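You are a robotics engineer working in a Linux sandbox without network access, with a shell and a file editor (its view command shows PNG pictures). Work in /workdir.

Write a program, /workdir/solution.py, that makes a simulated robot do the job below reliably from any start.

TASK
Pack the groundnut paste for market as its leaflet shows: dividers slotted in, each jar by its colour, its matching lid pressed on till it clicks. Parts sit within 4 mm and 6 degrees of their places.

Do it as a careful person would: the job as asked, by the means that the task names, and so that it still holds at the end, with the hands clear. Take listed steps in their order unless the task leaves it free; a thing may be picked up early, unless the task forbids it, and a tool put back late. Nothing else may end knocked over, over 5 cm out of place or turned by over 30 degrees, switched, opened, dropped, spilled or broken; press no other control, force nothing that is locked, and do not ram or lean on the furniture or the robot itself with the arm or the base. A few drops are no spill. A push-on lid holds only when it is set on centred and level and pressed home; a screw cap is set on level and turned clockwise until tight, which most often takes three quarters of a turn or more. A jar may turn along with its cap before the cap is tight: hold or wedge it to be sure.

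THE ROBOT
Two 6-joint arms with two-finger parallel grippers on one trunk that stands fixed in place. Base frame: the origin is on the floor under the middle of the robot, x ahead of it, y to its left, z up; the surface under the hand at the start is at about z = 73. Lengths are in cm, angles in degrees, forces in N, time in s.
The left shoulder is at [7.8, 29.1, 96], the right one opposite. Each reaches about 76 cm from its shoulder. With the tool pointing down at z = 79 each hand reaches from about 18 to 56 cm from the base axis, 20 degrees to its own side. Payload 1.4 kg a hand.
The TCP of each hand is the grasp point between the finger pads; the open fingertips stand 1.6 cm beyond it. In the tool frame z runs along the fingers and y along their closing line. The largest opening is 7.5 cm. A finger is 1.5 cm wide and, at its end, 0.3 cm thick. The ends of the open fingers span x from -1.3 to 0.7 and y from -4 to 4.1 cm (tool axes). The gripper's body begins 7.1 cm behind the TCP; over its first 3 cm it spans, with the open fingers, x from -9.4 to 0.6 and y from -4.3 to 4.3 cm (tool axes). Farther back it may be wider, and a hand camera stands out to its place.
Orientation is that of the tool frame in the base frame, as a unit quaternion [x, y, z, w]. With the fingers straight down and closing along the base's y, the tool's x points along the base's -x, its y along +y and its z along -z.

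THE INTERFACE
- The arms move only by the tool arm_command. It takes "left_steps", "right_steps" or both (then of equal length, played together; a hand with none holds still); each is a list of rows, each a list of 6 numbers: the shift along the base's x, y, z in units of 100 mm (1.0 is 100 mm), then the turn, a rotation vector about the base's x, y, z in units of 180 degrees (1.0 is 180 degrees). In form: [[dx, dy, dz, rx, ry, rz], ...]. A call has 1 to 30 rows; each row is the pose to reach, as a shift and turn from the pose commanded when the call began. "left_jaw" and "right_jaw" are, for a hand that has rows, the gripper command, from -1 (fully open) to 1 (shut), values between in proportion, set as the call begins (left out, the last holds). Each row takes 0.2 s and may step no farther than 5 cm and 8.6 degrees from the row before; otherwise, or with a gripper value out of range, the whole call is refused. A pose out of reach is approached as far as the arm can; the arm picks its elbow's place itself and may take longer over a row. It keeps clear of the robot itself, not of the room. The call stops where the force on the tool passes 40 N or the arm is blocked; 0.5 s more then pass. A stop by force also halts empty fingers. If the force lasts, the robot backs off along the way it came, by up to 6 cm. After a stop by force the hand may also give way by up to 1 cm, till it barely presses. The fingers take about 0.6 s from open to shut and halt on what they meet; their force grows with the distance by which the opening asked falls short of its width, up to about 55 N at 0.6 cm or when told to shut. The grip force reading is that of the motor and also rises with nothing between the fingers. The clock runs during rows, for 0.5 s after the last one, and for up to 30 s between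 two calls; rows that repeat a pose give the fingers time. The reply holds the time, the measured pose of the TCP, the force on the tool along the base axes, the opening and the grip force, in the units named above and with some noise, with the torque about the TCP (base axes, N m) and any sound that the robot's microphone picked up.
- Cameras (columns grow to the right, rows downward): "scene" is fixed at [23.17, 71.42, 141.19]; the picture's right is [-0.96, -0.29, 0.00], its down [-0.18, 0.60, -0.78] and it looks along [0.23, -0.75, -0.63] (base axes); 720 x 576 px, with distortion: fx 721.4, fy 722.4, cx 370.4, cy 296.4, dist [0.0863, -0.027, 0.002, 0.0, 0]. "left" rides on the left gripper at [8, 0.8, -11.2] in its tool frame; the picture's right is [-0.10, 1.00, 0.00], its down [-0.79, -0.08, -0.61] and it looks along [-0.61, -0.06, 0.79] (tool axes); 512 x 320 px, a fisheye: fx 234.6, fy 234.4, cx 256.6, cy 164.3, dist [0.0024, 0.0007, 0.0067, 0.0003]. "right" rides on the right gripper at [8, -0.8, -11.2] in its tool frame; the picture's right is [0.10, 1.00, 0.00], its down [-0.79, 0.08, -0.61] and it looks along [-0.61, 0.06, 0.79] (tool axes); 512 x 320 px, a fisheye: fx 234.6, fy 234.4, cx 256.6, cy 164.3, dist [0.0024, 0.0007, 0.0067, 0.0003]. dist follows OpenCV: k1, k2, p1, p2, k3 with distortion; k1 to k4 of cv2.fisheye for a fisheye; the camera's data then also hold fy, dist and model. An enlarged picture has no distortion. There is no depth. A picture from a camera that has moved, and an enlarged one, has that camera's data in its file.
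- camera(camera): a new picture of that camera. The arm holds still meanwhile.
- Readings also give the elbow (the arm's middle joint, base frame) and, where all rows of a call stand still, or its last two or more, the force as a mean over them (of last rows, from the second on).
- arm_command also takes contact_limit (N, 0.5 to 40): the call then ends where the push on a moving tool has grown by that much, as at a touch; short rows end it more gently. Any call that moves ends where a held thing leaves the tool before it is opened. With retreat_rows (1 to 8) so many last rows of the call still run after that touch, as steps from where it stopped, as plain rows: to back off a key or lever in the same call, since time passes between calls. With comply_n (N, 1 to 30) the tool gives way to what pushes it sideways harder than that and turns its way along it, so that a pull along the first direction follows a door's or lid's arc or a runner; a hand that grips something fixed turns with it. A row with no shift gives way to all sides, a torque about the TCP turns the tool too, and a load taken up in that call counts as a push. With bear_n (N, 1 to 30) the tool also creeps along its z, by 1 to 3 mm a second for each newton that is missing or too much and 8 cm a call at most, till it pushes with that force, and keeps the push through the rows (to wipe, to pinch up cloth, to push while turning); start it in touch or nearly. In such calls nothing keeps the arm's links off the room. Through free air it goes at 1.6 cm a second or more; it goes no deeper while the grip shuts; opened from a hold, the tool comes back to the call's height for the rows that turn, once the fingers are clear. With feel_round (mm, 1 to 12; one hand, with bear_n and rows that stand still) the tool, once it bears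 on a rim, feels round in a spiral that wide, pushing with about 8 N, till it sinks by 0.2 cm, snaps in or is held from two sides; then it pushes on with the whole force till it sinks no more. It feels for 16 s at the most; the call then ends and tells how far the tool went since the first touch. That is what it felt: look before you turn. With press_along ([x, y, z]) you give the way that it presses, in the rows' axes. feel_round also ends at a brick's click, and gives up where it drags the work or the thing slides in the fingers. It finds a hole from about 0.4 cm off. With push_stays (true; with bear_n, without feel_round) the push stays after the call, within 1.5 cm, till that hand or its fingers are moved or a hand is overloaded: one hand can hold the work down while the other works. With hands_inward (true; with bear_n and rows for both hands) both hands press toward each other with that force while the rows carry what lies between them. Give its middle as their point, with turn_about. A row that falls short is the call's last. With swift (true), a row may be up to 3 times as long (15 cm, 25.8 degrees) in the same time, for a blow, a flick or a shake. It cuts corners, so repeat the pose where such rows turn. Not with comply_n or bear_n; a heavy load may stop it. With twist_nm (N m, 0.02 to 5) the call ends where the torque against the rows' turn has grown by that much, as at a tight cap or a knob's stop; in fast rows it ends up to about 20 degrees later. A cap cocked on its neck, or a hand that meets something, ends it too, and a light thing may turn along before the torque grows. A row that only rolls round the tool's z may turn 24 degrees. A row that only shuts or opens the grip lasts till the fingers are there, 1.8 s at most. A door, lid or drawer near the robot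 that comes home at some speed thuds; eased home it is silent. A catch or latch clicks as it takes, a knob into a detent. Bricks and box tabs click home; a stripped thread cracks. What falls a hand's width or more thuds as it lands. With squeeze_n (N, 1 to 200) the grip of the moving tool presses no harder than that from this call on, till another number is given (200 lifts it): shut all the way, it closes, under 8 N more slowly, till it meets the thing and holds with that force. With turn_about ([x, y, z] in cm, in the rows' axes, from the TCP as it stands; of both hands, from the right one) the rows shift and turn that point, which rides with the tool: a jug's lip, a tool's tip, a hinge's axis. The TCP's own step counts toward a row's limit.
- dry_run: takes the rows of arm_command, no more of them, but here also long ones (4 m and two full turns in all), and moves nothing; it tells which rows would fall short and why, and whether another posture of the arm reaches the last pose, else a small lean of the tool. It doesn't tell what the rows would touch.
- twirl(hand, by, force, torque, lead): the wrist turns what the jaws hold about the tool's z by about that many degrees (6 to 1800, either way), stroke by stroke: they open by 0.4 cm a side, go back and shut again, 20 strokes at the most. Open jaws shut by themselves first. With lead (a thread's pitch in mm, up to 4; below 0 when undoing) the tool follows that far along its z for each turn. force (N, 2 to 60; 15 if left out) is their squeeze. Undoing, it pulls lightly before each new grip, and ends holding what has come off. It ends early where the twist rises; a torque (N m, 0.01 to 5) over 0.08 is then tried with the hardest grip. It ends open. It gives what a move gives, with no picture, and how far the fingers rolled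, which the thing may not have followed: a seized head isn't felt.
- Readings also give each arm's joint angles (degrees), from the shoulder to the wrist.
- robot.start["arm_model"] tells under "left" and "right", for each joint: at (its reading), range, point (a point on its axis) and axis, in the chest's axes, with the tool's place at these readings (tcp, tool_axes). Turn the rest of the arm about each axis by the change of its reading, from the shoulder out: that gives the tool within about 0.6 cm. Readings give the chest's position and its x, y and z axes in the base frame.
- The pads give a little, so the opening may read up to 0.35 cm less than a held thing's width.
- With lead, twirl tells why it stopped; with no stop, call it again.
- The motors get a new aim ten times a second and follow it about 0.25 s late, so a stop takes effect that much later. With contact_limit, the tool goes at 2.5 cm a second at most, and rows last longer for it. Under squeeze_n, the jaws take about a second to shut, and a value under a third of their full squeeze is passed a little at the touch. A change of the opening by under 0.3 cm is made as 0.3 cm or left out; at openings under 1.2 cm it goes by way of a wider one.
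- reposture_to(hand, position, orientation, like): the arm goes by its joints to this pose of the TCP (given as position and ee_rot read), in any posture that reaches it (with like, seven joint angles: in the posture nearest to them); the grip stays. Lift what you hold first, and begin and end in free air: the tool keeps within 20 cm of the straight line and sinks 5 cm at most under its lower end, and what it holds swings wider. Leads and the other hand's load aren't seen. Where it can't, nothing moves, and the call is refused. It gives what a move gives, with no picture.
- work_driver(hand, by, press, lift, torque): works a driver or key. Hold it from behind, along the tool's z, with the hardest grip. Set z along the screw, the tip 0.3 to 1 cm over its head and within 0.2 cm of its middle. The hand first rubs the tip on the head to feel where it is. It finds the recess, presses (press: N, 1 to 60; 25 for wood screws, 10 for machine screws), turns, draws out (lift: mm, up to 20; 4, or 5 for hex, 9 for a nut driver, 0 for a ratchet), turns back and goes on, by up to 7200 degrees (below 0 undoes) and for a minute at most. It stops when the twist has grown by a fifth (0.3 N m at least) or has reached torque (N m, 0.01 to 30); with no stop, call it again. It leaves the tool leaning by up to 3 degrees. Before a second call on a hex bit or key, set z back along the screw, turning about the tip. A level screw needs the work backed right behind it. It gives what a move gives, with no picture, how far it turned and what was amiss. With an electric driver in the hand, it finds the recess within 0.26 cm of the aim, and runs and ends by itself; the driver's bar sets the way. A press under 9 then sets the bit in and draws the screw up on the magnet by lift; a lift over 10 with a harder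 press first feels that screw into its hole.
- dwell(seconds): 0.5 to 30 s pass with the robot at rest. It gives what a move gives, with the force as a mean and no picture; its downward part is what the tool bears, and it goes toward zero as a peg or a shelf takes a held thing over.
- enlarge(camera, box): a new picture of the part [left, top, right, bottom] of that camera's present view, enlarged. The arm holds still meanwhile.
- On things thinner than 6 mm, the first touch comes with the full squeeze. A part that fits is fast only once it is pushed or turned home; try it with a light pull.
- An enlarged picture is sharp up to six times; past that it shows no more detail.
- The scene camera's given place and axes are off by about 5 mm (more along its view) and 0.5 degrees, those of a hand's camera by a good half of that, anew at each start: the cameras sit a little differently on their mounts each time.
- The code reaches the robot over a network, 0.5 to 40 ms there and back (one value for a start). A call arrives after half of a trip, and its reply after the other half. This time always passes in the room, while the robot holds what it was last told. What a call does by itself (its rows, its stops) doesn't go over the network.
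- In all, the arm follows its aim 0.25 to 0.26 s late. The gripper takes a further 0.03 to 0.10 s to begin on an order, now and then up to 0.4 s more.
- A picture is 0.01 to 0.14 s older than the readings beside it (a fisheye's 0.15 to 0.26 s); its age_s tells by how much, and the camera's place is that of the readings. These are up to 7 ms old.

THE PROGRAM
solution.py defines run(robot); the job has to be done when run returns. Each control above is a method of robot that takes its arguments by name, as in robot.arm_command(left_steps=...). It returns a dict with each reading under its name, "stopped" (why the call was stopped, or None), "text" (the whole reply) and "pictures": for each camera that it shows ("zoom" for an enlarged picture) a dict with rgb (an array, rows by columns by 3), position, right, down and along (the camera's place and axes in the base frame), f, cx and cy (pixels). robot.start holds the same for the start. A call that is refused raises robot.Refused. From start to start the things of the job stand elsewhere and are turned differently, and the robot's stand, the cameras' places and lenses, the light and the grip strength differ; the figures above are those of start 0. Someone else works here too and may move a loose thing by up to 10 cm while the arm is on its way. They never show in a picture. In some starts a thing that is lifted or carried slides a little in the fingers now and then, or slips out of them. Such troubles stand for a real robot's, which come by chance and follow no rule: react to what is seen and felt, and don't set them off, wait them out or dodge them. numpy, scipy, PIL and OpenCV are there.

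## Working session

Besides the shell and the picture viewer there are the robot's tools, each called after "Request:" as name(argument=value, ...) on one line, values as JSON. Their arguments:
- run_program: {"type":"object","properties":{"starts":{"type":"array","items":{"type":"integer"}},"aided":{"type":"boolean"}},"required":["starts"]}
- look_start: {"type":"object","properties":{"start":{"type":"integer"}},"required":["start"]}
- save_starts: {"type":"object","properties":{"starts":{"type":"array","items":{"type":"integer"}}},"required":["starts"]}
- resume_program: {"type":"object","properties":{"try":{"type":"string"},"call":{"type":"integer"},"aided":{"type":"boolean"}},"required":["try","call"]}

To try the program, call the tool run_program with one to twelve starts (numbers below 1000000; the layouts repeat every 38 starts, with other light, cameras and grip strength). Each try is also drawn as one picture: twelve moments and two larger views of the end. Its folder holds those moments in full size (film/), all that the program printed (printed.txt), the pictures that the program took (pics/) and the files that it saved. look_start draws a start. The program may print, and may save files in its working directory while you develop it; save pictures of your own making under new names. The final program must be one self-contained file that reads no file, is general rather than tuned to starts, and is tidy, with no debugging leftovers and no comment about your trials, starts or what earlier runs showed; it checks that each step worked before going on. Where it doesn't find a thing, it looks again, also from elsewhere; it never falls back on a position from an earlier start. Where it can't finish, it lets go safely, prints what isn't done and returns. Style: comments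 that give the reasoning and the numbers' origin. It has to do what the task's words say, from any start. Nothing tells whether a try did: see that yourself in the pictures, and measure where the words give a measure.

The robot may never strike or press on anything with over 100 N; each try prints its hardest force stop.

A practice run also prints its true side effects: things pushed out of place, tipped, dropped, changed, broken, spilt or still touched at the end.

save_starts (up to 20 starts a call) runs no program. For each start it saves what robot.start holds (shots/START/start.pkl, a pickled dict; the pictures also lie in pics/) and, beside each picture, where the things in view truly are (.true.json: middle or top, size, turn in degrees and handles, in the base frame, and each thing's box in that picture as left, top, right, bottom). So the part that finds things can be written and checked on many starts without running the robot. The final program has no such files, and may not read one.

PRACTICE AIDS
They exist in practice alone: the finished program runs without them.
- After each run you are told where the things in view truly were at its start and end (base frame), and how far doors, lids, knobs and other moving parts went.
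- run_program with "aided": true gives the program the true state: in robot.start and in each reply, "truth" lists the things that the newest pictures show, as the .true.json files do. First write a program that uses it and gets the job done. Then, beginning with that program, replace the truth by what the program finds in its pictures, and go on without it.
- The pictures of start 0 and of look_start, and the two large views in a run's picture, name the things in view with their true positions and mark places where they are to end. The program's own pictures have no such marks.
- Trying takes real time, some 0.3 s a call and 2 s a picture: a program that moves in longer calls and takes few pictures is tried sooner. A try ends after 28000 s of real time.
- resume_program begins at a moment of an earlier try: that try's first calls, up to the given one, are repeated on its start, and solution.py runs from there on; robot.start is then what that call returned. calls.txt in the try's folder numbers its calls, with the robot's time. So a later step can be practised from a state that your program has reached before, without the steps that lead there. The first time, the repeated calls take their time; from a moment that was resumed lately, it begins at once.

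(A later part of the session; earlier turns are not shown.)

```bash
cd /workdir/dev; wc -l src/*.py; diff -r src_bak8 src | head -700
```

```text
    21 src/00_head.py
   214 src/10_geom.py
   136 src/20_shapes.py
   258 src/30_vision.py
   118 src/35_search.py
   246 src/40_arm.py
   193 src/50_world.py
   199 src/60_plan.py
   297 src/70_survey.py
   438 src/80_skills.py
   324 src/85_fetch.py
   176 src/90_job.py
  2620 total
diff -r src_bak8/10_geom.py src/10_geom.py
97a98,102
> def quarter_turns(R):
>     """The nearest rotation by whole right angles about z."""
>     return turn(2, 90 * round(bearing(R[:, 0]) / 90))
> 
> 
diff -r src_bak8/20_shapes.py src/20_shapes.py
19a20
> ON_ITS_HEAD = pose((0, 0, JAR_H), turn(1, 180))
89a91
>           "inverted": lambda colour: [Placed(ON_ITS_HEAD, solid) for solid in jar_shape(colour)[:4]],
92c94,95
< ROUND = ("jar", "lid", "capped")
---
> ROUND = ("jar", "lid", "capped", "inverted")
> UPSET = ("fallen", "inverted")
103a107
>     "inverted": [Drum(JAR_R, (0, JAR_H), "paste")],
diff -r src_bak8/35_search.py src/35_search.py
28a29,31
>     if kind == "inverted":
>         return [("pale", JAR_H, rings(0.7, 1.4, 2.1), 1.0), ("not pale", JAR_H, rings(3.4), 0.7),
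>                 ("not grey", JAR_H, rings(0.7, 1.4), 1.0), (colour, JAR_H - LABEL[1] + 0.3, rings(1.7, 2.4), 0.3)]
35c38,45
<         x, y = CRATE_X - 0.5, CRATE_Y - WALL / 2
---
>         x, y, tops = CRATE_X - 0.5, CRATE_Y - WALL / 2, {}
>         for jar in (member for member in load if member.kind in ("jar", "capped")):
>             look = ("grey" if jar.kind == "jar" else jar.colour, FLOOR + jar.height)
>             tops.setdefault(look, []).extend(np.add(rings(0.7, 1.6), jar.seat[:2, 3]))
>         # Jars hide part of the walls and spread their colours round them, but show by their own tops.
>         if tops:
>             return [(*look, spots, 0.9) for look, spots in tops.items()] + [
>                 (colour, RIM - 0.5, strip(-x, x, side * y), 0.7) for colour, side in (("near red", 1), ("near yellow", -1))]
diff -r src_bak8/40_arm.py src/40_arm.py
219,220c219,226
<         for part in [moving + fading] if len(path) + fade < 30 else [moving, fading]:
<             self.play([q + DEAD_BAND * size * (-1) ** (i // 2) for i, (q, size) in enumerate(part)] + path[-1:], **options)
---
>         try:
>             for part in [moving + fading] if len(path) + fade < 30 else [moving, fading]:
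>                 self.play([q + DEAD_BAND * size * (-1) ** (i // 2) for i, (q, size) in enumerate(part)] + path[-1:], **options)
>         except Stopped:
>             if self.reply["stopped"]:
>                 raise
>             # Right beside its own body the robot shuns the swing and short rows, while a long one leads away.
>             return self.play(path[-1:] * 3, **options)
diff -r src_bak8/50_world.py src/50_world.py
27c27,28
<         names = {"long": "long divider", "short": "short divider", "capped": "jar with its lid", "fallen": "jar on its side"}
---
>         names = {"long": "long divider", "short": "short divider", "capped": "jar with its lid",
>                  "fallen": "jar on its side", "inverted": "jar on its head"}
52a54
>         self.blanks = []                # the places at which a thing was looked for in vain
129c131,132
<         if fit.score < (0.43, 0.52, 0.62)[case] or fit.count < 25:
---
>         # A flat view of a full crate shows few edges, which can only confirm that it has stayed.
>         if fit.score < (0.43, 0.52, 0.62)[case] or fit.count < (12 if case == 0 and fit.score > 0.5 else 25):
148c151
<         least = 0.2 if thing.seat is not None else 0.3 if thing.kind in ("jar", "fallen") else 0.45
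---
>         least = 0.2 if thing.seat is not None else 0.3 if thing.kind in ("jar", *UPSET) else 0.45
158c161
<         if arm.held.kind in ROUND:
---
>         if arm.held.kind not in LENGTH:
178c181
<     solids, swing = (thing.solids, 0) if thing.kind in ROUND else (divider_shape(LENGTH[thing.kind], "table"), 0.2)
---
>     solids, swing = (divider_shape(LENGTH[thing.kind], "table"), 0.2) if thing.kind in LENGTH else (thing.solids, 0)
diff -r src_bak8/60_plan.py src/60_plan.py
12a13
>     "inverted": (3.9, 2 * JAR_R, FULL_OPENING, FULL_OPENING),
19,21c20,25
< ALONG = {"long": (0.0, -5.0, -7.0), "short": (-2.6,)}
< # A lean adds reach, but lowers the camera behind the fingers toward the table.
< TILTS = (-3, 5, 12, 19, 26, 32, 37, 41, 45, 49, 53, 57, 61, 65)
---
> # For a fallen jar this is how far to one side: beside a wall, a finger may roll it into the middle.
> ALONG = {"long": (0.0, -5.0, -7.0), "short": (-2.6,), "fallen": (0.0, -0.7, 0.7, -1.4, 1.4, -1.9, 1.9)}
> # A lean adds reach, but lowers the camera behind the fingers toward the table. Leaning back keeps it off the slab.
> TILTS = (-22, -12, -3, 5, 12, 19, 26, 32, 37, 41, 45, 49, 53, 57, 61, 65)
> # To turn a jar by a right angle, the hand has to lean far one way and then the other.
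> TURNING_TILTS = (-44, -36, -28, -20, -12, 20, 28, 36, 44, 52)
92,93c96,97
<             heading += (yaw_of(T) - heading + 90) % 180 - 90
<         # A lying jar is pinched under its shoulder, and `along` shifts the fingers across it.
---
>             heading += (yaw_of(T) - heading + 45) % 90 - 45
>         # A lying jar is pinched on the hand's side of its middle, where the hand will be above it once it stands.
95,96c99,100
<             R = attitude(heading, self.tilt)
<             return pose(apply(T, (1.1, self.along, JAR_R - 0.3)) - R @ PINCH, R)
---
>             R, back = attitude(heading, self.tilt), 1.1 * np.sign(self.tilt) * abs(cos(heading - yaw_of(T)))
>             return pose(apply(T, UP * (JAR_R - 0.3)) + turn(2, heading) @ (-back, self.along, 0) - R @ PINCH, R)
100a105,108
>     def rights(self, T):
>         """Whether it can stand a fallen jar on its bottom, for which the fingers have to lean toward that end."""
>         return cos(self.heading - yaw_of(T)) * np.sign(self.tilt) < -0.7
> 
109c117,118
<     for key in itertools.product(bench.arms, TILTS, ALONG.get(thing.kind, (0.0,))) if keys is None else keys:
---
>     tilts = TURNING_TILTS if thing.kind in UPSET else TILTS
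>     for key in itertools.product(bench.arms, tilts, ALONG.get(thing.kind, (0.0,))) if keys is None else keys:
112,115c121,123
<         headings = outward + np.arange(-90, 91, 10) if thing.kind in ROUND else yaw_of(T) + np.array([0, 180])
<         if thing.kind == "fallen":
<             # The fingers have to lean toward its bottom.
<             headings = [headings[int(tilt > 0)]]
---
>         # A fallen jar is short enough to be taken by its ends, too.
>         headings = (outward + np.arange(-90, 91, 10) if thing.kind in ROUND
>                     else yaw_of(T) + np.arange(0, 360, 90 if thing.kind == "fallen" and not along else 180))
123,125c131,132
<                 strain = (abs(tilt - 15) / 25 + max(0, tilt - 28) / 10 + abs(wrap(heading - outward)) / 120
<                           + max(0, 15 - slack) / 6)
<                 if thing.kind == "fallen":
---
>                 strain = abs(tilt - 15) / 25 + max(0, tilt - 28) / 10 + abs(along) / 15
>                 if thing.kind in UPSET:
127,128c134,135
<                     strain = abs(abs(tilt) - 40) / 20 + abs(along) + max(0, 15 - slack) / 6
<                 ranked.append((strain + abs(along) / 15, hold, tool))
---
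>                     strain = abs(abs(tilt) - 40) / 20 + abs(along) + 3 * (thing.kind == "fallen" and not hold.rights(T))
>                 ranked.append((strain + abs(wrap(heading - outward)) / 120 + max(0, 15 - slack) / 6, hold, tool))
diff -r src_bak8/70_survey.py src/70_survey.py
14a15,16
> # The same from where a lost thing was last seen.
> NEAR_LOOKOUTS = ((8, 0, 0), (0, 9, 12), (0, -9, 12))
64,65c66,67
< def lookouts(bench, arms, spots):
<     """Views of the bench from one high place after another."""
---
> def lookouts(bench, arms, spots, thing=None):
>     """Views of the bench from one high place after another, round the crate or another thing."""
68c70
<         middle = bench.crate.T[:3, 3] if bench.crate else (50, 0)
---
>         middle = (thing or bench.crate).T[:3, 3] if bench.crate else (50, 0)
92c94
<     packed = bench.family(crate)[1:]
---
>     packed = [thing for thing in bench.packed() if not thing.missing]
94c96
<         for _, T in overview.propose([crate])[:2]:
---
>         for T in [crate.T] * (crate is bench.crate) + [T for _, T in overview.propose([crate] + packed)[:2]]:
211c213,215
<         return sum(evidence ** 2 for evidence, _, _ in place)
---
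>         # Chance likenesses rarely show twice; each place begins with an empty entry.
>         lone, blanks = len(place) == 2 and bool(models[0][0].colour), sum(gap(T, place[0][2])[0] < 4 for T in bench.blanks)
>         return sum(evidence ** 2 for evidence, _, _ in place) * 0.45 ** (lone + blanks)
283,286c287,291
<     if thing.kind in ("jar", "fallen"):
<         # A dropped jar may stand, or lie on the table or on the crate's rim.
<         sought = bench.loose("jar", thing.colour) + bench.loose("fallen", thing.colour)
<         models = [[Thing(kind, flat(0, 0, TABLE + z), thing.colour)] for kind, z in (("jar", 0), ("fallen", 0), ("fallen", RIM))]
---
>     if thing.kind in ("jar", *UPSET):
>         # A dropped jar may stand on either end, or lie on the table or on the crate's rim.
>         sought = [jar for kind in ("jar", *UPSET) for jar in bench.loose(kind, thing.colour)]
>         models = [[Thing(kind, flat(0, 0, TABLE + z), thing.colour)]
>                   for kind, z in (("jar", 0), ("inverted", 0), ("fallen", 0), ("fallen", RIM))]
288,289c293,294
<         views = aligned(bench, search_views(bench, arm))
<         places = locate(bench, models, len(sought), list(itertools.islice(views, len(LOOKOUTS))), views)
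---
>         views = aligned(bench, itertools.chain(lookouts(bench, [arm], NEAR_LOOKOUTS, thing), search_views(bench, arm)))
>         places = locate(bench, models, len(sought), list(itertools.islice(views, len(NEAR_LOOKOUTS))), views)
diff -r src_bak8/80_skills.py src/80_skills.py
20c20
<     return abs(arm.opening - WIDTH[kind] + 0.1) < 0.35
---
>     return any(abs(arm.opening - width + 0.1) < 0.35 for width in [WIDTH[kind]] + [JAR_H] * (kind == "fallen"))
81,83c81,84
<     up = unit(found[:3, 2] * [1, 0, 1])
<     across = np.array([0.0, 1.0 if found[1, 1] > 0 else -1.0, 0.0])
<     arm.held, arm.grip, arm.hold = thing, pose(found[:3, 3] * [1, 0, 1], np.c_[np.cross(across, up), across, up]), hold
---
>     up, across = unit(found[:3, 2] * [1, 0, 1]), np.array([0.0, 1.0, 0.0])
>     square = np.c_[np.cross(across, up), across, up]
>     arm.held, arm.hold = thing, hold
>     arm.grip = pose(found[:3, 3] * [1, 0, 1], square @ quarter_turns(square.T @ found[:3, :3]))
112c113
<     return T @ flat(0, 0, 0, 0 if turned[0, 0] > 0 else 180) @ inv(held)
---
>     return T @ pose(R=quarter_turns(turned)) @ inv(held)
diff -r src_bak8/85_fetch.py src/85_fetch.py
229c229
<     """From close above, makes sure that a jar lies, and finds the end that its mouth is at."""
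---
>     """From close above, makes sure how a jar has come to rest, and at which end its mouth is."""
231,232c231,232
<     views, guesses = [overhead(bench, arm, jar, swing, 0) for swing in (-35, 35)], []
<     for kind, yaw in (("jar", 0), ("fallen", 0), ("fallen", 180)):
---
>     views, guesses = [overhead(bench, arm, jar, swing) for swing in (-35, 35)], []
>     for kind, yaw in (("jar", 0), ("inverted", 0), ("fallen", 0), ("fallen", 180)):
237c237
<         guesses.append((fit.score, kind, fit.motion @ start))
---
>         guesses.append((fit.score * min(1, fit.count / 50), kind, fit.motion @ start))
244,245c244,245
< def stand_up(bench, jar):
<     """A jar on its side is taken across its body, and the wrist turns it upright.
---
> def turn_over(bench, arm):
>     """Sets the held jar down turned by a right angle: from its head to its side, or from its side to its bottom.
247,248c247,248
<     The hand clears the table at leans from -45 to 53 degrees, so it may have to leave the
<     jar leaning by up to 25 degrees. That rocks it upright, as it only topples from 42 on.
---
>     The hand clears the table at leans from -45 to 53 degrees, so it may have to leave the jar
>     leaning by up to 25 degrees. It then rocks into place, as it only topples from 42 on.
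249a250,268
>     jar, turned = arm.held, arm.hold.tilt - np.sign(arm.hold.tilt) * 90
>     after, key = Thing("jar" if jar.kind == "fallen" else "fallen", jar.T, jar.colour), (arm, np.clip(turned, -45, 53), 0.0)
>     with bench.only([thing for thing in bench.things if thing is not jar]):
>         ways = [(hold, spot) for spot in itertools.islice(free_spots(bench, jar), 14)
>                 for hold in best_holds(bench, after, spot, FULL_OPENING, [key]).values()]
>     if not ways:
>         return put_aside(bench, arm)
>     arm.hold, spot = min(ways, key=lambda way: way[0].cost)
>     grips = [arm.grip @ LYING] if jar.kind == "fallen" else [
>         arm.grip @ ON_ITS_HEAD @ flat(0, 0, 0, yaw) @ inv(LYING) for yaw in (0, 90, 180, 270)]
>     arm.grip = max(grips, key=lambda grip: attitude(0, turned)[2] @ grip[:3, 2])
>     jar.become(after.kind, arm.tool @ arm.grip)
>     lean = arm.hold.tilt - turned
>     note("turn over", jar, np.r_[arm.hold.heading, arm.hold.tilt, lean], spot[:2, 3])
>     set_down(bench, arm.hold, raised(spot, JAR_R * sin(abs(lean))) @ pose(R=rotation(lean * toward(arm.hold.heading - 90))))
> 
> 
> def set_right(bench, jar):
>     """Does the next thing that an upset jar needs. One that can't be turned where it lies is first brought nearer."""
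253,270c272,275
<     # The open fingers have 1 cm to spare on each side, which helps beside a wall.
<     keys = itertools.product(bench.arms, (-44, -36, -28, -20, -12, 20, 28, 36, 44, 52), (0, -0.7, 0.7, -1.4, 1.4, -1.9, 1.9))
<     takes = best_holds(bench, jar, jar.T, FULL_OPENING, list(keys))
<     standing = Thing("jar", jar.T, jar.colour)
<     for hold in sorted(takes.values(), key=lambda hold: hold.cost):
<         turned = hold.tilt - np.sign(hold.tilt) * 90
<         key = hold.arm, np.clip(turned, -45, 53), 0.0
<         with bench.only([thing for thing in bench.things if thing is not jar]):
<             ways = [(leave, spot) for spot in itertools.islice(free_spots(bench, jar), 14)
<                     for leave in best_holds(bench, standing, spot, FULL_OPENING, [key]).values()]
<         if ways:
<             break
<     else:
<         bench.failures.clear()
<         raise Trouble(f"the {jar} can't be taken where it lies")
<     leave, spot = min(ways, key=lambda way: way[0].cost)
<     note("PLAN", "stand up", jar.T[:3, 3], np.r_[hold.heading, hold.along, leave.heading, leave.tilt], hold.arm.name, hold.tilt, spot[:2, 3])
<     grip(bench, jar, hold)
---
>     takes = best_holds(bench, jar, jar.T, FULL_OPENING)
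>     if not takes:
>         raise Lost(jar, f"the {jar} can't be taken where it lies")
>     hold = easiest(takes)
272,273c277,278
<     jar.become("jar", jar.T @ LYING)
<     arm.grip, arm.hold = arm.grip @ LYING, leave
---
>     note("PLAN", "stand up " + jar.kind, jar.T[:3, 3], np.r_[yaw_of(jar.T), hold.heading, hold.along, hold.cost], hold.arm.name, hold.tilt)
>     grip(bench, jar, hold)
275,276c280
<     lean = leave.tilt - turned
<     set_down(bench, leave, raised(spot, JAR_R * sin(abs(lean))) @ pose(R=rotation(lean * toward(leave.heading - 90))))
---
>     (turn_over if jar.kind == "inverted" or arm.hold.rights(jar.T) else put_aside)(bench, arm)
289c293,294
<     plan = now > FLAT_TAKE and plan_drag(bench, thing)
---
>     # A dragged jar may topple, so any hold at all is better for it.
>     plan = (now > FLAT_TAKE if thing.kind == "lid" else not takes) and plan_drag(bench, thing)
diff -r src_bak8/90_job.py src/90_job.py
9c9
< WELL_CENTRED, PER_FIX = 0.25, 0.02
---
> WELL_CENTRED, PER_FIX = 0.21, 0.025
88a89
>     upset = [thing for thing in bench.things if thing.kind in UPSET]
96,97c97,98
<     elif bench.all("fallen"):
<         stand_up(bench, bench.all("fallen")[0])
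---
>     elif upset:
>         set_right(bench, upset[0])
110a112
>         bench.blanks.append(trouble.thing.T)
113c115
<             arm.held.missing, arm.held = True, None
---
>             arm.held.T, arm.held.missing, arm.held = arm.tool @ arm.grip, True, None
```

```bash
cd /workdir/dev; cat src/10_geom.py src/20_shapes.py src/40_arm.py
```

```text
# ---------------------------------------------------------------------------
# Rigid poses, as 4 x 4 matrices
# ---------------------------------------------------------------------------

UP = np.array([0.0, 0.0, 1.0])
inv, norm = np.linalg.inv, np.linalg.norm


def sin(angle):
    return np.sin(np.radians(angle))


def cos(angle):
    return np.cos(np.radians(angle))


def wrap(angle):
    return (angle + 180.0) % 360.0 - 180.0


def bearing(v):
    return np.degrees(np.arctan2(v[1], v[0]))


def toward(angle):
    return np.array([cos(angle), sin(angle), 0.0])


def unit(v):
    return v / np.maximum(norm(v, axis=-1, keepdims=True), 1e-9)


def turn(axis, angle):
    """Rotation matrix about the x, y or z axis (0, 1 or 2)."""
    i, j = (axis + 1) % 3, (axis + 2) % 3
    R = np.eye(3)
    R[i, i] = R[j, j] = cos(angle)
    R[j, i] = sin(angle)
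    R[i, j] = -R[j, i]
    return R


def rotation(vector):
    return Rotation.from_rotvec(vector, degrees=True).as_matrix()


def rotvec(R):
    return Rotation.from_matrix(R).as_rotvec(degrees=True)


def pose(p=(0, 0, 0), R=np.eye(3)):
    T = np.eye(4)
    T[:3, :3], T[:3, 3] = R, p
    return T


def flat(x, y, z, yaw=0.0):
    return pose((x, y, z), turn(2, yaw))


def apply(T, points):
    return np.asarray(points, float) @ T[:3, :3].T + T[:3, 3]


def shifted(T, shift):
    return pose(shift) @ T


def raised(T, height):
    return shifted(T, UP * height)


def yaw_of(T):
    return bearing(T[:3, 0])


def tilt_of(T):
    return np.degrees(np.arccos(np.clip(T[2, 2], -1, 1)))


def twist(v, pivot):
    """The motion that turns by v[:3] about the pivot and shifts by v[3:]."""
    R = rotation(v[:3])
    return pose(pivot + v[3:] - R @ pivot, R)


def between(A, B, t):
    R = rotation(t * rotvec(B[:3, :3] @ A[:3, :3].T)) @ A[:3, :3]
    return pose(A[:3, 3] + t * (B[:3, 3] - A[:3, 3]), R)


def gap(A, B):
    """Distance and angle between two poses."""
    return norm(B[:3, 3] - A[:3, 3]), norm(rotvec(B[:3, :3] @ A[:3, :3].T))


def quarter_turns(R):
    """The nearest rotation by whole right angles about z."""
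    return turn(2, 90 * round(bearing(R[:, 0]) / 90))


def righting(axis):
    """The smallest rotation that sets this axis upright."""
    about = np.cross(axis, UP)
    return rotation(unit(about) * np.degrees(np.arctan2(norm(about), axis[2])))


# ---------------------------------------------------------------------------
# Solids: each can be hit by rays and can list points along its edges
# ---------------------------------------------------------------------------

EDGE_STEP = 0.45


class Block:
    """A convex solid with flat faces, whose edges are rounded by `bevel`.

    With a `seam` of 1 or -1 its top or bottom face joins another block without a visible edge.
    """

    def __init__(self, corners, stuff, bevel=0.0, seam=0):
        self.corners = np.array(corners, float)
        self.stuff = self.top = stuff
        self.planes = np.unique(ConvexHull(self.corners).equations.round(6), axis=0)
        on = abs(self.corners @ self.planes[:, :3].T + self.planes[:, 3]) < 1e-4
        rows = []
        for a, b in itertools.combinations(range(len(self.corners)), 2):
            faces = self.planes[on[a] & on[b], :3]
            if len(faces) == 2 and faces[0] @ faces[1] < 0.9 and (faces[:, 2] * seam).max() < 0.9:
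                span = self.corners[b] - self.corners[a]
                n = round(norm(span) / EDGE_STEP)
                # Only the short edges across a board tell where it ends, so they count threefold.
                spots = (np.arange(n) + 0.5) / n if n > 1 else (0.28, 0.5, 0.72)
                rows += [(self.corners[a] + span * spot, unit(span), *faces, np.full(3, bevel)) for spot in spots]
        self._edges = np.array(rows).transpose(1, 0, 2)

    def edges(self, eye):
        """Points, tangents, the normals of the two faces that meet there, and the rounding."""
        return self._edges

    def hit(self, eye, rays):
        """Distance along each ray to the solid (inf for a miss), and the normal there."""
        slope = rays @ self.planes[:, :3].T
        slope[abs(slope) < 1e-9] = 1e-9
        t = -(self.planes[:, :3] @ eye + self.planes[:, 3]) / slope
        entries = np.where(slope < 0, t, -np.inf)
        enter, leave = entries.max(1), np.where(slope > 0, t, np.inf).min(1)
        return np.where((enter < leave) & (enter > 0), enter, np.inf), self.planes[entries.argmax(1), :3]

    def distance(self, points):
        return (points @ self.planes[:, :3].T + self.planes[:, 3]).max(1)


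def box(xs, ys, zs, stuff, bevel=0.0, seam=0):
    return Block(list(itertools.product(xs, ys, zs)), stuff, bevel, seam)


class Drum:
    """An upright cylinder round the z axis."""

    def __init__(self, radius, zs, stuff, top=None, bevel=(0.0, 0.0)):
        self.radius, self.zs, self.stuff, self.top, self.bevel = radius, zs, stuff, top or stuff, bevel
        self.corners = np.array(list(itertools.product((-radius, radius), (-radius, radius), zs)))

    def edges(self, eye):
        around = np.array([toward(a) for a in np.arange(0, 360, 9)])
        rows = [(self.radius * n + z * UP, np.cross(UP, n), n, sign * UP, np.full(3, bevel))
                for z, sign, bevel in zip(self.zs, (-1, 1), self.bevel) for n in around]
        if norm(eye[:2]) > self.radius:
            half = np.degrees(np.arccos(self.radius / norm(eye[:2])))
            count = round((self.zs[1] - self.zs[0]) / EDGE_STEP)
            for n in (toward(bearing(eye) + half), toward(bearing(eye) - half)):
                for i in range(count):
                    z = self.zs[0] + (self.zs[1] - self.zs[0]) * (i + 0.5) / count
                    rows.append((self.radius * n + z * UP, UP, n, n, np.zeros(3)))
        return np.array(rows).transpose(1, 0, 2)

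    def hit(self, eye, rays):
        a = np.maximum((rays[:, :2] ** 2).sum(1), 1e-12)
        b = rays[:, :2] @ eye[:2]
        square = b * b - a * (eye[:2] @ eye[:2] - self.radius ** 2)
        root = np.sqrt(np.maximum(square, 0))
        climb = np.where(abs(rays[:, 2]) < 1e-9, 1e-9, rays[:, 2])
        caps = (np.array(self.zs)[:, None] - eye[2]) / climb
        side, cap = (-b - root) / a, caps.min(0)
        enter, leave = np.maximum(side, cap), np.minimum((-b + root) / a, caps.max(0))
        normal = np.where((cap > side)[:, None], -np.sign(climb)[:, None] * UP,
                          unit((eye + rays * side[:, None]) * [1, 1, 0]))
        return np.where((square > 0) & (enter < leave) & (enter > 0), enter, np.inf), normal

    def distance(self, points):
        return np.maximum(norm(points[:, :2], axis=1) - self.radius,
                          np.maximum(self.zs[0] - points[:, 2], points[:, 2] - self.zs[1]))


class Placed:
    """A solid in another pose, all in the stuff of its side."""

    def __init__(self, T, solid):
        self.T, self.solid, self.corners = T, solid, apply(T, solid.corners)
        self.stuff = self.top = solid.stuff

    def edges(self, eye):
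        points, *directions, bevel = self.solid.edges(apply(inv(self.T), eye))
        return apply(self.T, points), *(direction @ self.T[:3, :3].T for direction in directions), bevel

    def hit(self, eye, rays):
        far, normal = self.solid.hit(apply(inv(self.T), eye), rays @ self.T[:3, :3])
        return far, normal @ self.T[:3, :3].T

    def distance(self, points):
        return self.solid.distance(apply(inv(self.T), points))


# ---------------------------------------------------------------------------
# The things of the job. Their sizes were measured in enlarged pictures.
# ---------------------------------------------------------------------------

TABLE = 73.0
# The crate: x runs along it, y toward its red wall, z up from the table.
CRATE_X, CRATE_Y, RIM = 10.7, 7.4, 4.6
WALL, LINER, FLOOR, SLOT = 0.6, 0.5, 0.8, 0.8
CROSS_X = 3.3           # the short dividers' slots lie this far from the middle
CELL_X, CELL_Y = 6.6, 3.3
# Dividers: x runs along them, z up from their lower edge.
LONG, SHORT, BOARD, BOARD_H = 20.0, 13.4, 0.6, 3.6
LENGTH = {"long": LONG, "short": SHORT}
RACK_PITCH, RACK_FLOOR = 4.2, 0.8
JAR_R, JAR_H, NECK_R, FOIL_R, SHOULDER, LABEL = 2.7, 6.2, 2.35, 2.17, 4.95, (1.3, 4.55)
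LID_R, LID_H = 2.7, 1.6
# A fallen jar: x runs toward its mouth, z up from what it lies on. This is the jar's own frame in that one.
LYING = pose((-JAR_H / 2, 0, JAR_R), turn(1, 90))
ON_ITS_HEAD = pose((0, 0, JAR_H), turn(1, 180))
LID_SEAT = 5.0          # a lid that is home has its lower edge at the jar's shoulder
# The leaflet is an A3 sheet that leans back by 30 degrees; x runs away from the robot.
LEAFLET_Y, LEAFLET_BACK, LEAFLET_H = 21.0, 15.0, 26.0
# The arms stand on a slab; dry runs gave its front and its top, and how wide a berth a shoulder needs.
SLAB_X, SLAB_Z, SHOULDER_R = 16.7, 84.7, 7.0

# Each stuff's colour as log(R/G) and log(G/B): these hardly change with the
# light, and only the difference between two stuffs is ever used.
STUFFS = {
    "table": (0.28, 0.10), "wood": (0.30, 0.35), "pale": (0.20, 0.30), "red": (1.15, -0.15),
    "yellow": (0.25, 1.45), "paste": (0.48, 0.75), "foil": (0.0, -0.15), "dark": (0.0, -0.15),
    "paper": (0.0, -0.1), "hidden": (0.0, 0.0),
}
STUFF_ID = {name: i for i, name in enumerate(STUFFS)}
CHROMA = np.array(list(STUFFS.values()))


def crate_shape():
    x, y, zs = CRATE_X - WALL, CRATE_Y - WALL, (FLOOR, RIM)
    parts = [box((-CRATE_X, CRATE_X), (-CRATE_Y, CRATE_Y), (0, FLOOR), "wood", 0.05)]
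    for s, paint in ((1, "red"), (-1, "yellow")):
        parts.append(box((-CRATE_X, CRATE_X), (s * y, s * CRATE_Y), zs, paint, 0.05))
        parts.append(box((s * x, s * CRATE_X), (-y, y), zs, "wood", 0.05))
        for xs in ((-x, -CROSS_X - SLOT / 2), (-CROSS_X + SLOT / 2, CROSS_X - SLOT / 2), (CROSS_X + SLOT / 2, x)):
            parts.append(box(xs, (s * (y - LINER), s * y), zs, "wood", 0.1))
        for ys in ((LINER - y, -SLOT / 2), (SLOT / 2, y - LINER)):
            parts.append(box((s * (x - LINER), s * x), ys, zs, "wood", 0.1))
    return parts


def divider_shape(length, stuff="pale"):
    """The long one is notched twice from above, a short one once from below."""
    ys, half, end = (-BOARD / 2, BOARD / 2), BOARD_H / 2, length / 2
    notches, whole, cut, side = ((-CROSS_X, CROSS_X), (0, half), (half, BOARD_H), 1) if length == LONG else \
        ((0,), (half, BOARD_H), (0, half), -1)
    stops = [-end] + [x + s * SLOT / 2 for x in notches for s in (-1, 1)] + [end]
    teeth = [box(xs, ys, cut, stuff, seam=-side) for xs in zip(stops[::2], stops[1::2])]
    return [box((-end, end), ys, whole, stuff, seam=side)] + teeth


def jar_shape(colour):
    return [Drum(JAR_R, (0, LABEL[0]), "paste", bevel=(0.15, 0)), Drum(JAR_R, LABEL, colour),
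            Drum(JAR_R, (LABEL[1], SHOULDER), "paste", bevel=(0, 0.2)),
            Drum(NECK_R, (SHOULDER, JAR_H - 0.01), "paste", bevel=(0, 0.2)),
            Drum(FOIL_R, (JAR_H - 0.01, JAR_H), "paste", "foil")]


def lid_shape(colour):
    return [Drum(LID_R, (0, LID_H), colour, bevel=(0.05, 0.1))]


def capped_shape(colour):
    return jar_shape(colour)[:3] + [Drum(LID_R, (LID_SEAT, LID_SEAT + LID_H), colour, bevel=(0.05, 0.1))]


def rack_shape():
    rails = [box((-5, 5), (k * RACK_PITCH + s * 0.4, k * RACK_PITCH + s * 0.9), (RACK_FLOOR, 1.8), "table")
             for k in (-1, 0, 1) for s in (-1, 1)]
    return [box((-5, 5), (-5.5, 5.5), (0, RACK_FLOOR), "table")] + rails


CRATE = crate_shape()
SLAB_MASK = box((0, SLAB_X + 0.6), (-60, 60), (TABLE, SLAB_Z), "hidden")
LEAFLET = [Block([(x, s * LEAFLET_Y, z) for x, z in ((0, 0), (LEAFLET_BACK, 0), (LEAFLET_BACK, LEAFLET_H))
                  for s in (-1, 1)], "paper")]
SHAPES = {"crate": lambda _: CRATE, "leaflet": lambda _: LEAFLET, "rack": lambda _: rack_shape(),
          "long": lambda _: divider_shape(LONG), "short": lambda _: divider_shape(SHORT),
          "jar": jar_shape, "lid": lid_shape, "capped": capped_shape,
          # The foil of a lying jar mirrors the brown table.
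          "fallen": lambda colour: [Placed(LYING, solid) for solid in jar_shape(colour)[:4]],
          "inverted": lambda colour: [Placed(ON_ITS_HEAD, solid) for solid in jar_shape(colour)[:4]],
          # Only for planning: a piece of the crate's wall, and the room that all jars will take up.
          "wall": lambda _: [], "load": lambda _: []}
ROUND = ("jar", "lid", "capped", "inverted")
UPSET = ("fallen", "inverted")
# Plainer solids, for keeping clear of things.
HULLS = {
    "crate": [box((-CRATE_X, CRATE_X), (-CRATE_Y, CRATE_Y), (0, FLOOR), "wood")]
    + [box((-CRATE_X, CRATE_X), (s * CRATE_Y, s * (CRATE_Y - WALL - LINER)), (0, RIM), "wood") for s in (-1, 1)]
    + [box((s * CRATE_X, s * (CRATE_X - WALL - LINER)), (-CRATE_Y, CRATE_Y), (0, RIM), "wood") for s in (-1, 1)],
    "leaflet": LEAFLET,
    "rack": [box((-5, 5), (-5.5, 5.5), (0, 1.8), "wood")],
    "long": [box((-LONG / 2, LONG / 2), (-BOARD / 2, BOARD / 2), (0, BOARD_H), "pale")],
    "short": [box((-SHORT / 2, SHORT / 2), (-BOARD / 2, BOARD / 2), (0, BOARD_H), "pale")],
    "jar": [Drum(JAR_R, (0, JAR_H), "paste")],
    "fallen": [Placed(LYING, Drum(JAR_R, (0, JAR_H), "paste"))],
    "inverted": [Drum(JAR_R, (0, JAR_H), "paste")],
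    "lid": [Drum(LID_R, (0, LID_H), "paste")],
    "capped": [Drum(JAR_R, (0, LID_SEAT + LID_H), "paste")],
    "wall": [box((-1, 1), (-0.5, 0.5), (0, RIM), "wood")],
    "load": [box((-CELL_X - JAR_R, CELL_X + JAR_R), (-CELL_Y - JAR_R, CELL_Y + JAR_R), (0, FLOOR + LID_SEAT + LID_H), "paste")],
}


def finger_shape(side, stuff, grow=0.0):
    """A finger in tool axes with its pad on the plane y = 0, as a tip and a root.

    Each level gives z, the far end of the finger along x, and its thickness. A mask
    is grown all round, except for the gap through which a divider's far end shows.
    """
    levels = [(1.55, -0.4, 0.25, -1), (-1.3, -3.1, 0.8, 0), (-5.3, -8.0, 2.4, 2.7), (-6.4, -9.2, 2.4, 2.7)]
    rings = [[(x, side * y, z + (grow if z > 0 else 0)) for x in (0.65 + grow, back - grow) for y in (inner * grow, thick + grow)]
             for z, back, thick, inner in levels]
    return [Block(rings[0] + rings[1], stuff), Block(rings[1] + rings[2] + rings[3], stuff)]


PINCH = (0.0, 0.0, 0.8)     # where the pads meet what they hold
FINGERS = {side: finger_shape(side, "dark") for side in (-1, 1)}
FINGER_MASKS = {side: finger_shape(side, "hidden", 0.15) for side in (-1, 1)}
PALM_MASK = [box((-9.4, 0.9), (-6.4, 6.4), (-25, -6.0), "hidden")]


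def hand_mask(tool, opening):
    """The bodies by which a hand hides things from its own camera."""
    return [(tool, PALM_MASK)] + [(tool @ pose((0, s * opening / 2, 0)), FINGER_MASKS[s]) for s in (-1, 1)]



# ---------------------------------------------------------------------------
# An arm. Its joints are: swing, shoulder, elbow, wrist pitch, wrist side, roll.
# The lengths and ranges are those of robot.start["arm_model"].
# ---------------------------------------------------------------------------

UPPER_ARM, FOREARM, WRIST, STRAIGHT = 26.4, 25.22, 7.4, 13.76
TOOL_FROM_WRIST = np.array([4.4, 0.0, 16.63])
DOWN = np.diag([-1.0, 1.0, -1.0])
# The ranges less some room for the dither; the elbow stays well short of straight.
LOWEST = np.array([-120.0, -60.0, 29.0, -85.0, -80.0, -115.0])
HIGHEST = np.array([120.0, 110.0, 165.0, 85.0, 80.0, 115.0])
# Friction holds each joint until its command is about this far off. The signs
# make the joints' swings cancel at the tool, so that dithered rows stay short.
DEAD_BAND = np.array([0.55, 2.2, -1.6, -1.3, -1.1, 0.8])
# The joints are springs; these rates (N m per degree) make the read force match the one asked for.
STIFFNESS = np.radians([80.0, 80.0, 80.0, 10.0, 10.0, 10.0])
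FULL_OPENING = 7.5
# The part of a hand's picture that shows the fingers, what they hold and what lies round it.
AT_THE_FINGERS = [106, 0, 406, 260]


def shoulder(side):
    return np.array([6.0, 30.0 * side, 96.0])


def forward(side, q):
    a, b, c = np.cumsum(q[1:4])
    out = 2.0 + UPPER_ARM * sin(a) + FOREARM * sin(b - STRAIGHT) + WRIST * sin(c)
    up = UPPER_ARM * cos(a) + FOREARM * cos(b - STRAIGHT) + WRIST * cos(c)
    R = turn(2, q[0]) @ turn(1, c - 180) @ turn(0, q[4]) @ turn(2, q[5]) @ DOWN
    return pose(shoulder(side) + out * toward(q[0]) + up * UP + R @ TOOL_FROM_WRIST, R)


def inverse(side, T, elbow=STRAIGHT):
    """The joints for a tool pose. Where the elbow would have to be straighter than given, the tool falls short."""
    wrist = T[:3, 3] - T[:3, :3] @ TOOL_FROM_WRIST - shoulder(side)
    swing = bearing(wrist)
    M = turn(2, -swing) @ T[:3, :3] @ DOWN
    pitch = 180 + bearing((M[2, 2], M[0, 2]))
    out, up = norm(wrist[:2]) - 2.0 - WRIST * sin(pitch), wrist[2] - WRIST * cos(pitch)
    bend = np.degrees(np.arccos(np.clip(
        (out ** 2 + up ** 2 - UPPER_ARM ** 2 - FOREARM ** 2) / (2 * UPPER_ARM * FOREARM), -1, cos(elbow - STRAIGHT))))
    a = bearing((up, out)) - bearing((UPPER_ARM + FOREARM * cos(bend), FOREARM * sin(bend)))
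    b = bend + STRAIGHT
    return np.array([swing, a, b, pitch - a - b, -np.degrees(np.arcsin(M[1, 2])), bearing((M[1, 1], M[1, 0]))])


def limbs(side, T):
    """Points along an arm whose tool is at T: from the shoulder by elbow and wrist to the tool, and back to the camera."""
    swing, lift = inverse(side, T)[:2]
    chain = [shoulder(side), shoulder(side) + UPPER_ARM * (sin(lift) * toward(swing) + cos(lift) * UP),
             *apply(T, [-TOOL_FROM_WRIST, (0, 0, 0), (8, 0, -11.2)])]
    return np.vstack([np.linspace(a, b, 6) for a, b in zip(chain, chain[1:])])


def attitude(heading, tilt):
    """Tool axes with a level closing line, the fingers leaning from straight down toward the heading."""
    return turn(2, heading) @ turn(1, -tilt) @ DOWN


class Trouble(Exception):
    """A step did not go as planned; the text says what was seen or felt."""


class Stopped(Trouble):
    """The robot has ended a move early."""


class Lost(Trouble):
    def __init__(self, thing, text=None):
        super().__init__(text or f"the {thing} is not where it was")
        self.thing = thing


class Arm:
    """Takes and gives true poses: `offsets` holds how far the joints lie from their readings."""

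    def __init__(self, robot, name):
        self.robot, self.name, self.side = robot, name, 1 if name == "left" else -1
        self.offsets = np.zeros(6)
        self.snaps = 0
        self.take(robot.start)
        # Where the joints would come to rest without friction; all rows count from here.
        self.rest, self.unsure = self.joints, 20.0
        self.given_mount = self.mount = inv(self.tool) @ View(robot.start["pictures"][name]).T
        # What it holds, that thing's pose in the tool's frame, and the hold that was planned for it.
        self.held, self.grip, self.hold = None, None, None
        self.views = []     # the latest pictures of a held divider, in the tool's frame

    def take(self, reply):
        R = Rotation.from_quat(reply[self.name + "_ee_rot"]).as_matrix()
        self.joints = inverse(self.side, pose(reply[self.name + "_position"], R))
        self.opening = reply[self.name + "_opening"]
        self.snaps += any("heard" in line and ("snap" in line or "click" in line) for line in reply["text"].splitlines())
        self.reply = reply

    @property
    def tool(self):
        return forward(self.side, self.joints + self.offsets)

    @property
    def aim(self):
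        return forward(self.side, self.rest + self.offsets)

    def solve(self, T):
        """The joint readings that come nearest to a pose."""
        return np.clip(inverse(self.side, T, LOWEST[2] + self.offsets[2]) - self.offsets, LOWEST, HIGHEST)

    def slack(self, T):
        """Degrees left to the nearest joint limit; below zero out of reach."""
        q = inverse(self.side, T) - self.offsets
        return min((q - LOWEST).min(), (HIGHEST - q).min())

    def look(self, wide=False):
        """A picture of the hand's camera, whole or enlarged, with the best known pose of that camera."""
        # The picture is older than its readings, so the elbow must have stopped ringing.
        for _ in range(4):
            before = self.tool
            self.play([self.rest])
            if gap(before, self.tool)[0] < 0.05:
                break
        if wide:
            view = View(self.robot.camera(camera=self.name)["pictures"][self.name])
        else:
            view = View(self.robot.enlarge(camera=self.name, box=AT_THE_FINGERS)["pictures"]["zoom"])
        self.joints = view.joints = inverse(self.side, view.T @ inv(self.given_mount))
        self.place(view)
        return view

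    def place(self, view):
        """Brings a view and the held thing in line with what is now known of the arm's errors."""
        tool = forward(self.side, view.joints + self.offsets)
        view.T, view.hand = tool @ self.mount, hand_mask(tool, self.opening)
        if self.held:
            self.held.T = self.tool @ self.grip

    def find_mount(self, views):
        """The camera sits up to 1 cm off its given mount; its pictures of the open fingers tell how."""
        for view in views:
            view.T, view.hand = self.given_mount, [(np.eye(4), PALM_MASK)]
        fingers = [(pose((0, s * self.opening / 2, 0)), FINGERS[s]) for s in (-1, 1)]
        columns = np.kron(np.eye(2), self.given_mount[:3, :3]) @ spread(0.3, [0.3, 0.3, 0.5])
        fit, _ = best_fit(views, fingers, [], self.given_mount[:3, 3], [columns, 1.5 * columns, 2 * columns], 0.52)
        note("fingers", fit)
        if fit.score < 0.35:
            raise Trouble(f"the {self.name} camera does not show its fingers")
        self.mount = inv(fit.motion) @ self.given_mount

    def play(self, path, opening=None, **options):
        """Runs rows through these joint readings, in as many calls as it takes."""
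        if opening is not None:
            options[self.name + "_jaw"] = float(1 - 2 * opening / FULL_OPENING)
        # A row may step 5 cm and 8.6 degrees at most; longer steps are split.
        chain, path = [self.rest] + list(path), []
        for a, b in zip(chain, chain[1:]):
            shift, angle = gap(forward(self.side, a), forward(self.side, b))
            path += list(np.linspace(a, b, int(max(shift / 4.5, angle / 7.8)) + 2)[1:])
        for first in range(0, len(path), 30):
            part, base = path[first:first + 30], forward(self.side, self.rest)
            options[self.name + "_steps"] = [
                [*((T[:3, 3] - base[:3, 3]) / 10).tolist(), *(rotvec(T[:3, :3] @ base[:3, :3].T) / 180).tolist()]
                for T in (forward(self.side, q) for q in part)]
            try:
                self.take(self.robot.arm_command(**options))
            except self.robot.Refused as refusal:
                raise Trouble(f"a move was refused: {refusal}") from refusal
            if self.reply[self.name + "_joint angles"][3] < STRAIGHT + 3:
                self.unlock()
                raise Trouble(f"the {self.name} elbow locked straight")
            # A row that would meet the robot's own body ends the call too, which does no harm near its goal.
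            if self.reply["stopped"] or "out of reach" in self.reply["text"]:
                self.rest, self.unsure = self.joints, 20.0
                if self.reply["stopped"] or gap(self.tool, forward(self.side, path[-1] + self.offsets))[0] > 1:
                    raise Stopped(f"the {self.name} arm was stopped: {self.reply['stopped'] or 'out of reach'}")
                return
            self.rest = part[-1]

    def unlock(self):
        """Rows can't bend an elbow back that has passed through straight; a move by the joints can."""
        T = forward(self.side, inverse(self.side, raised(forward(self.side, self.joints), 6), LOWEST[2] + 10))
        like = list(self.reply[self.name + "_joint angles"])
        like[3] = LOWEST[2] + 10
        with contextlib.suppress(self.robot.Refused):
            self.take(self.robot.reposture_to(
                hand=self.name, position=T[:3, 3].tolist(), orientation=Rotation.from_matrix(T[:3, :3]).as_quat().tolist(),
                like=like))
        self.rest, self.unsure = self.joints, 20.0

    def rows(self, poses, pace):
        """Joint readings along a chain of poses, `pace` cm or 2.5 times as many degrees apart."""
        chain = [self.aim] + list(poses)
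        spans = [max(d, a / 2.5) for d, a in map(gap, chain, chain[1:])]
        marks = np.r_[0, np.cumsum(spans) + 1e-6 * np.arange(1, len(chain))]
        path = []
        for mark in np.linspace(0, marks[-1], int(np.ceil(marks[-1] / pace)) + 1)[1:]:
            i = min(np.searchsorted(marks, mark), len(spans))
            T = between(chain[i - 1], chain[i], (mark - marks[i - 1]) / (marks[i] - marks[i - 1]))
            path.append(self.solve(T))
        return path

    def glide(self, poses, pace=2.5, **options):
        """A plain move, which friction leaves up to 1 cm off."""
        path = self.rows(poses, pace)
        self.play(path + path[-1:], **options)
        self.unsure += 0.7

    def ease(self, goal, pace=0.4, fade=18, free=True, **options):
        """A move that ends within about 1.5 mm sideways and 3 mm in height.

        The commands swing across each joint's dead band, which cancels the friction
        while the joints themselves swing far less, and the swing fades out at the end.
        In free air the arm's resting place then also shows how much it sags.
        """
        shift, angle = gap(self.aim, goal)
        path = self.rows([goal], max(pace, shift / 26, angle / 65))
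        moving, fading = [(q, 1.0) for q in path], [(path[-1], size) for size in np.linspace(1.0, 0.3, fade)]
        try:
            for part in [moving + fading] if len(path) + fade < 30 else [moving, fading]:
                self.play([q + DEAD_BAND * size * (-1) ** (i // 2) for i, (q, size) in enumerate(part)] + path[-1:], **options)
        except Stopped:
            if self.reply["stopped"]:
                raise
            # Right beside its own body the robot shuns the swing and short rows, while a long one leads away.
            return self.play(path[-1:] * 3, **options)
        if free:
            # A running mean, as the scatter of one move is as large as the sag.
            gain = self.unsure / (self.unsure + 1)
            self.rest, self.unsure = self.rest + gain * (self.joints - self.rest), gain + 0.05

    def bear(self, steps, point, swing=1.0):
        """Dithered rows through (tool pose, downward force in N) at a point of the tool's frame.

        Merely aiming lower would make the soft arm slide outward on what it meets.
        Here each joint's spring is wound by just its share of a vertical force.
        """
        path = []
        for T, force in steps:
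            q = self.solve(T)
            z = [apply(forward(self.side, q + self.offsets + 0.01 * e), point)[2] / 100 for e in np.eye(7, 6)]
            path.append(q + np.subtract(z[6], z[:6]) / np.radians(0.01) * force / STIFFNESS)
        self.play([q + DEAD_BAND * swing * (-1) ** (i // 2) for i, q in enumerate(path)] + path[-1:])

    def jaws(self, opening, rows=3, **options):
        self.play([self.rest] * rows, opening, **options)
```

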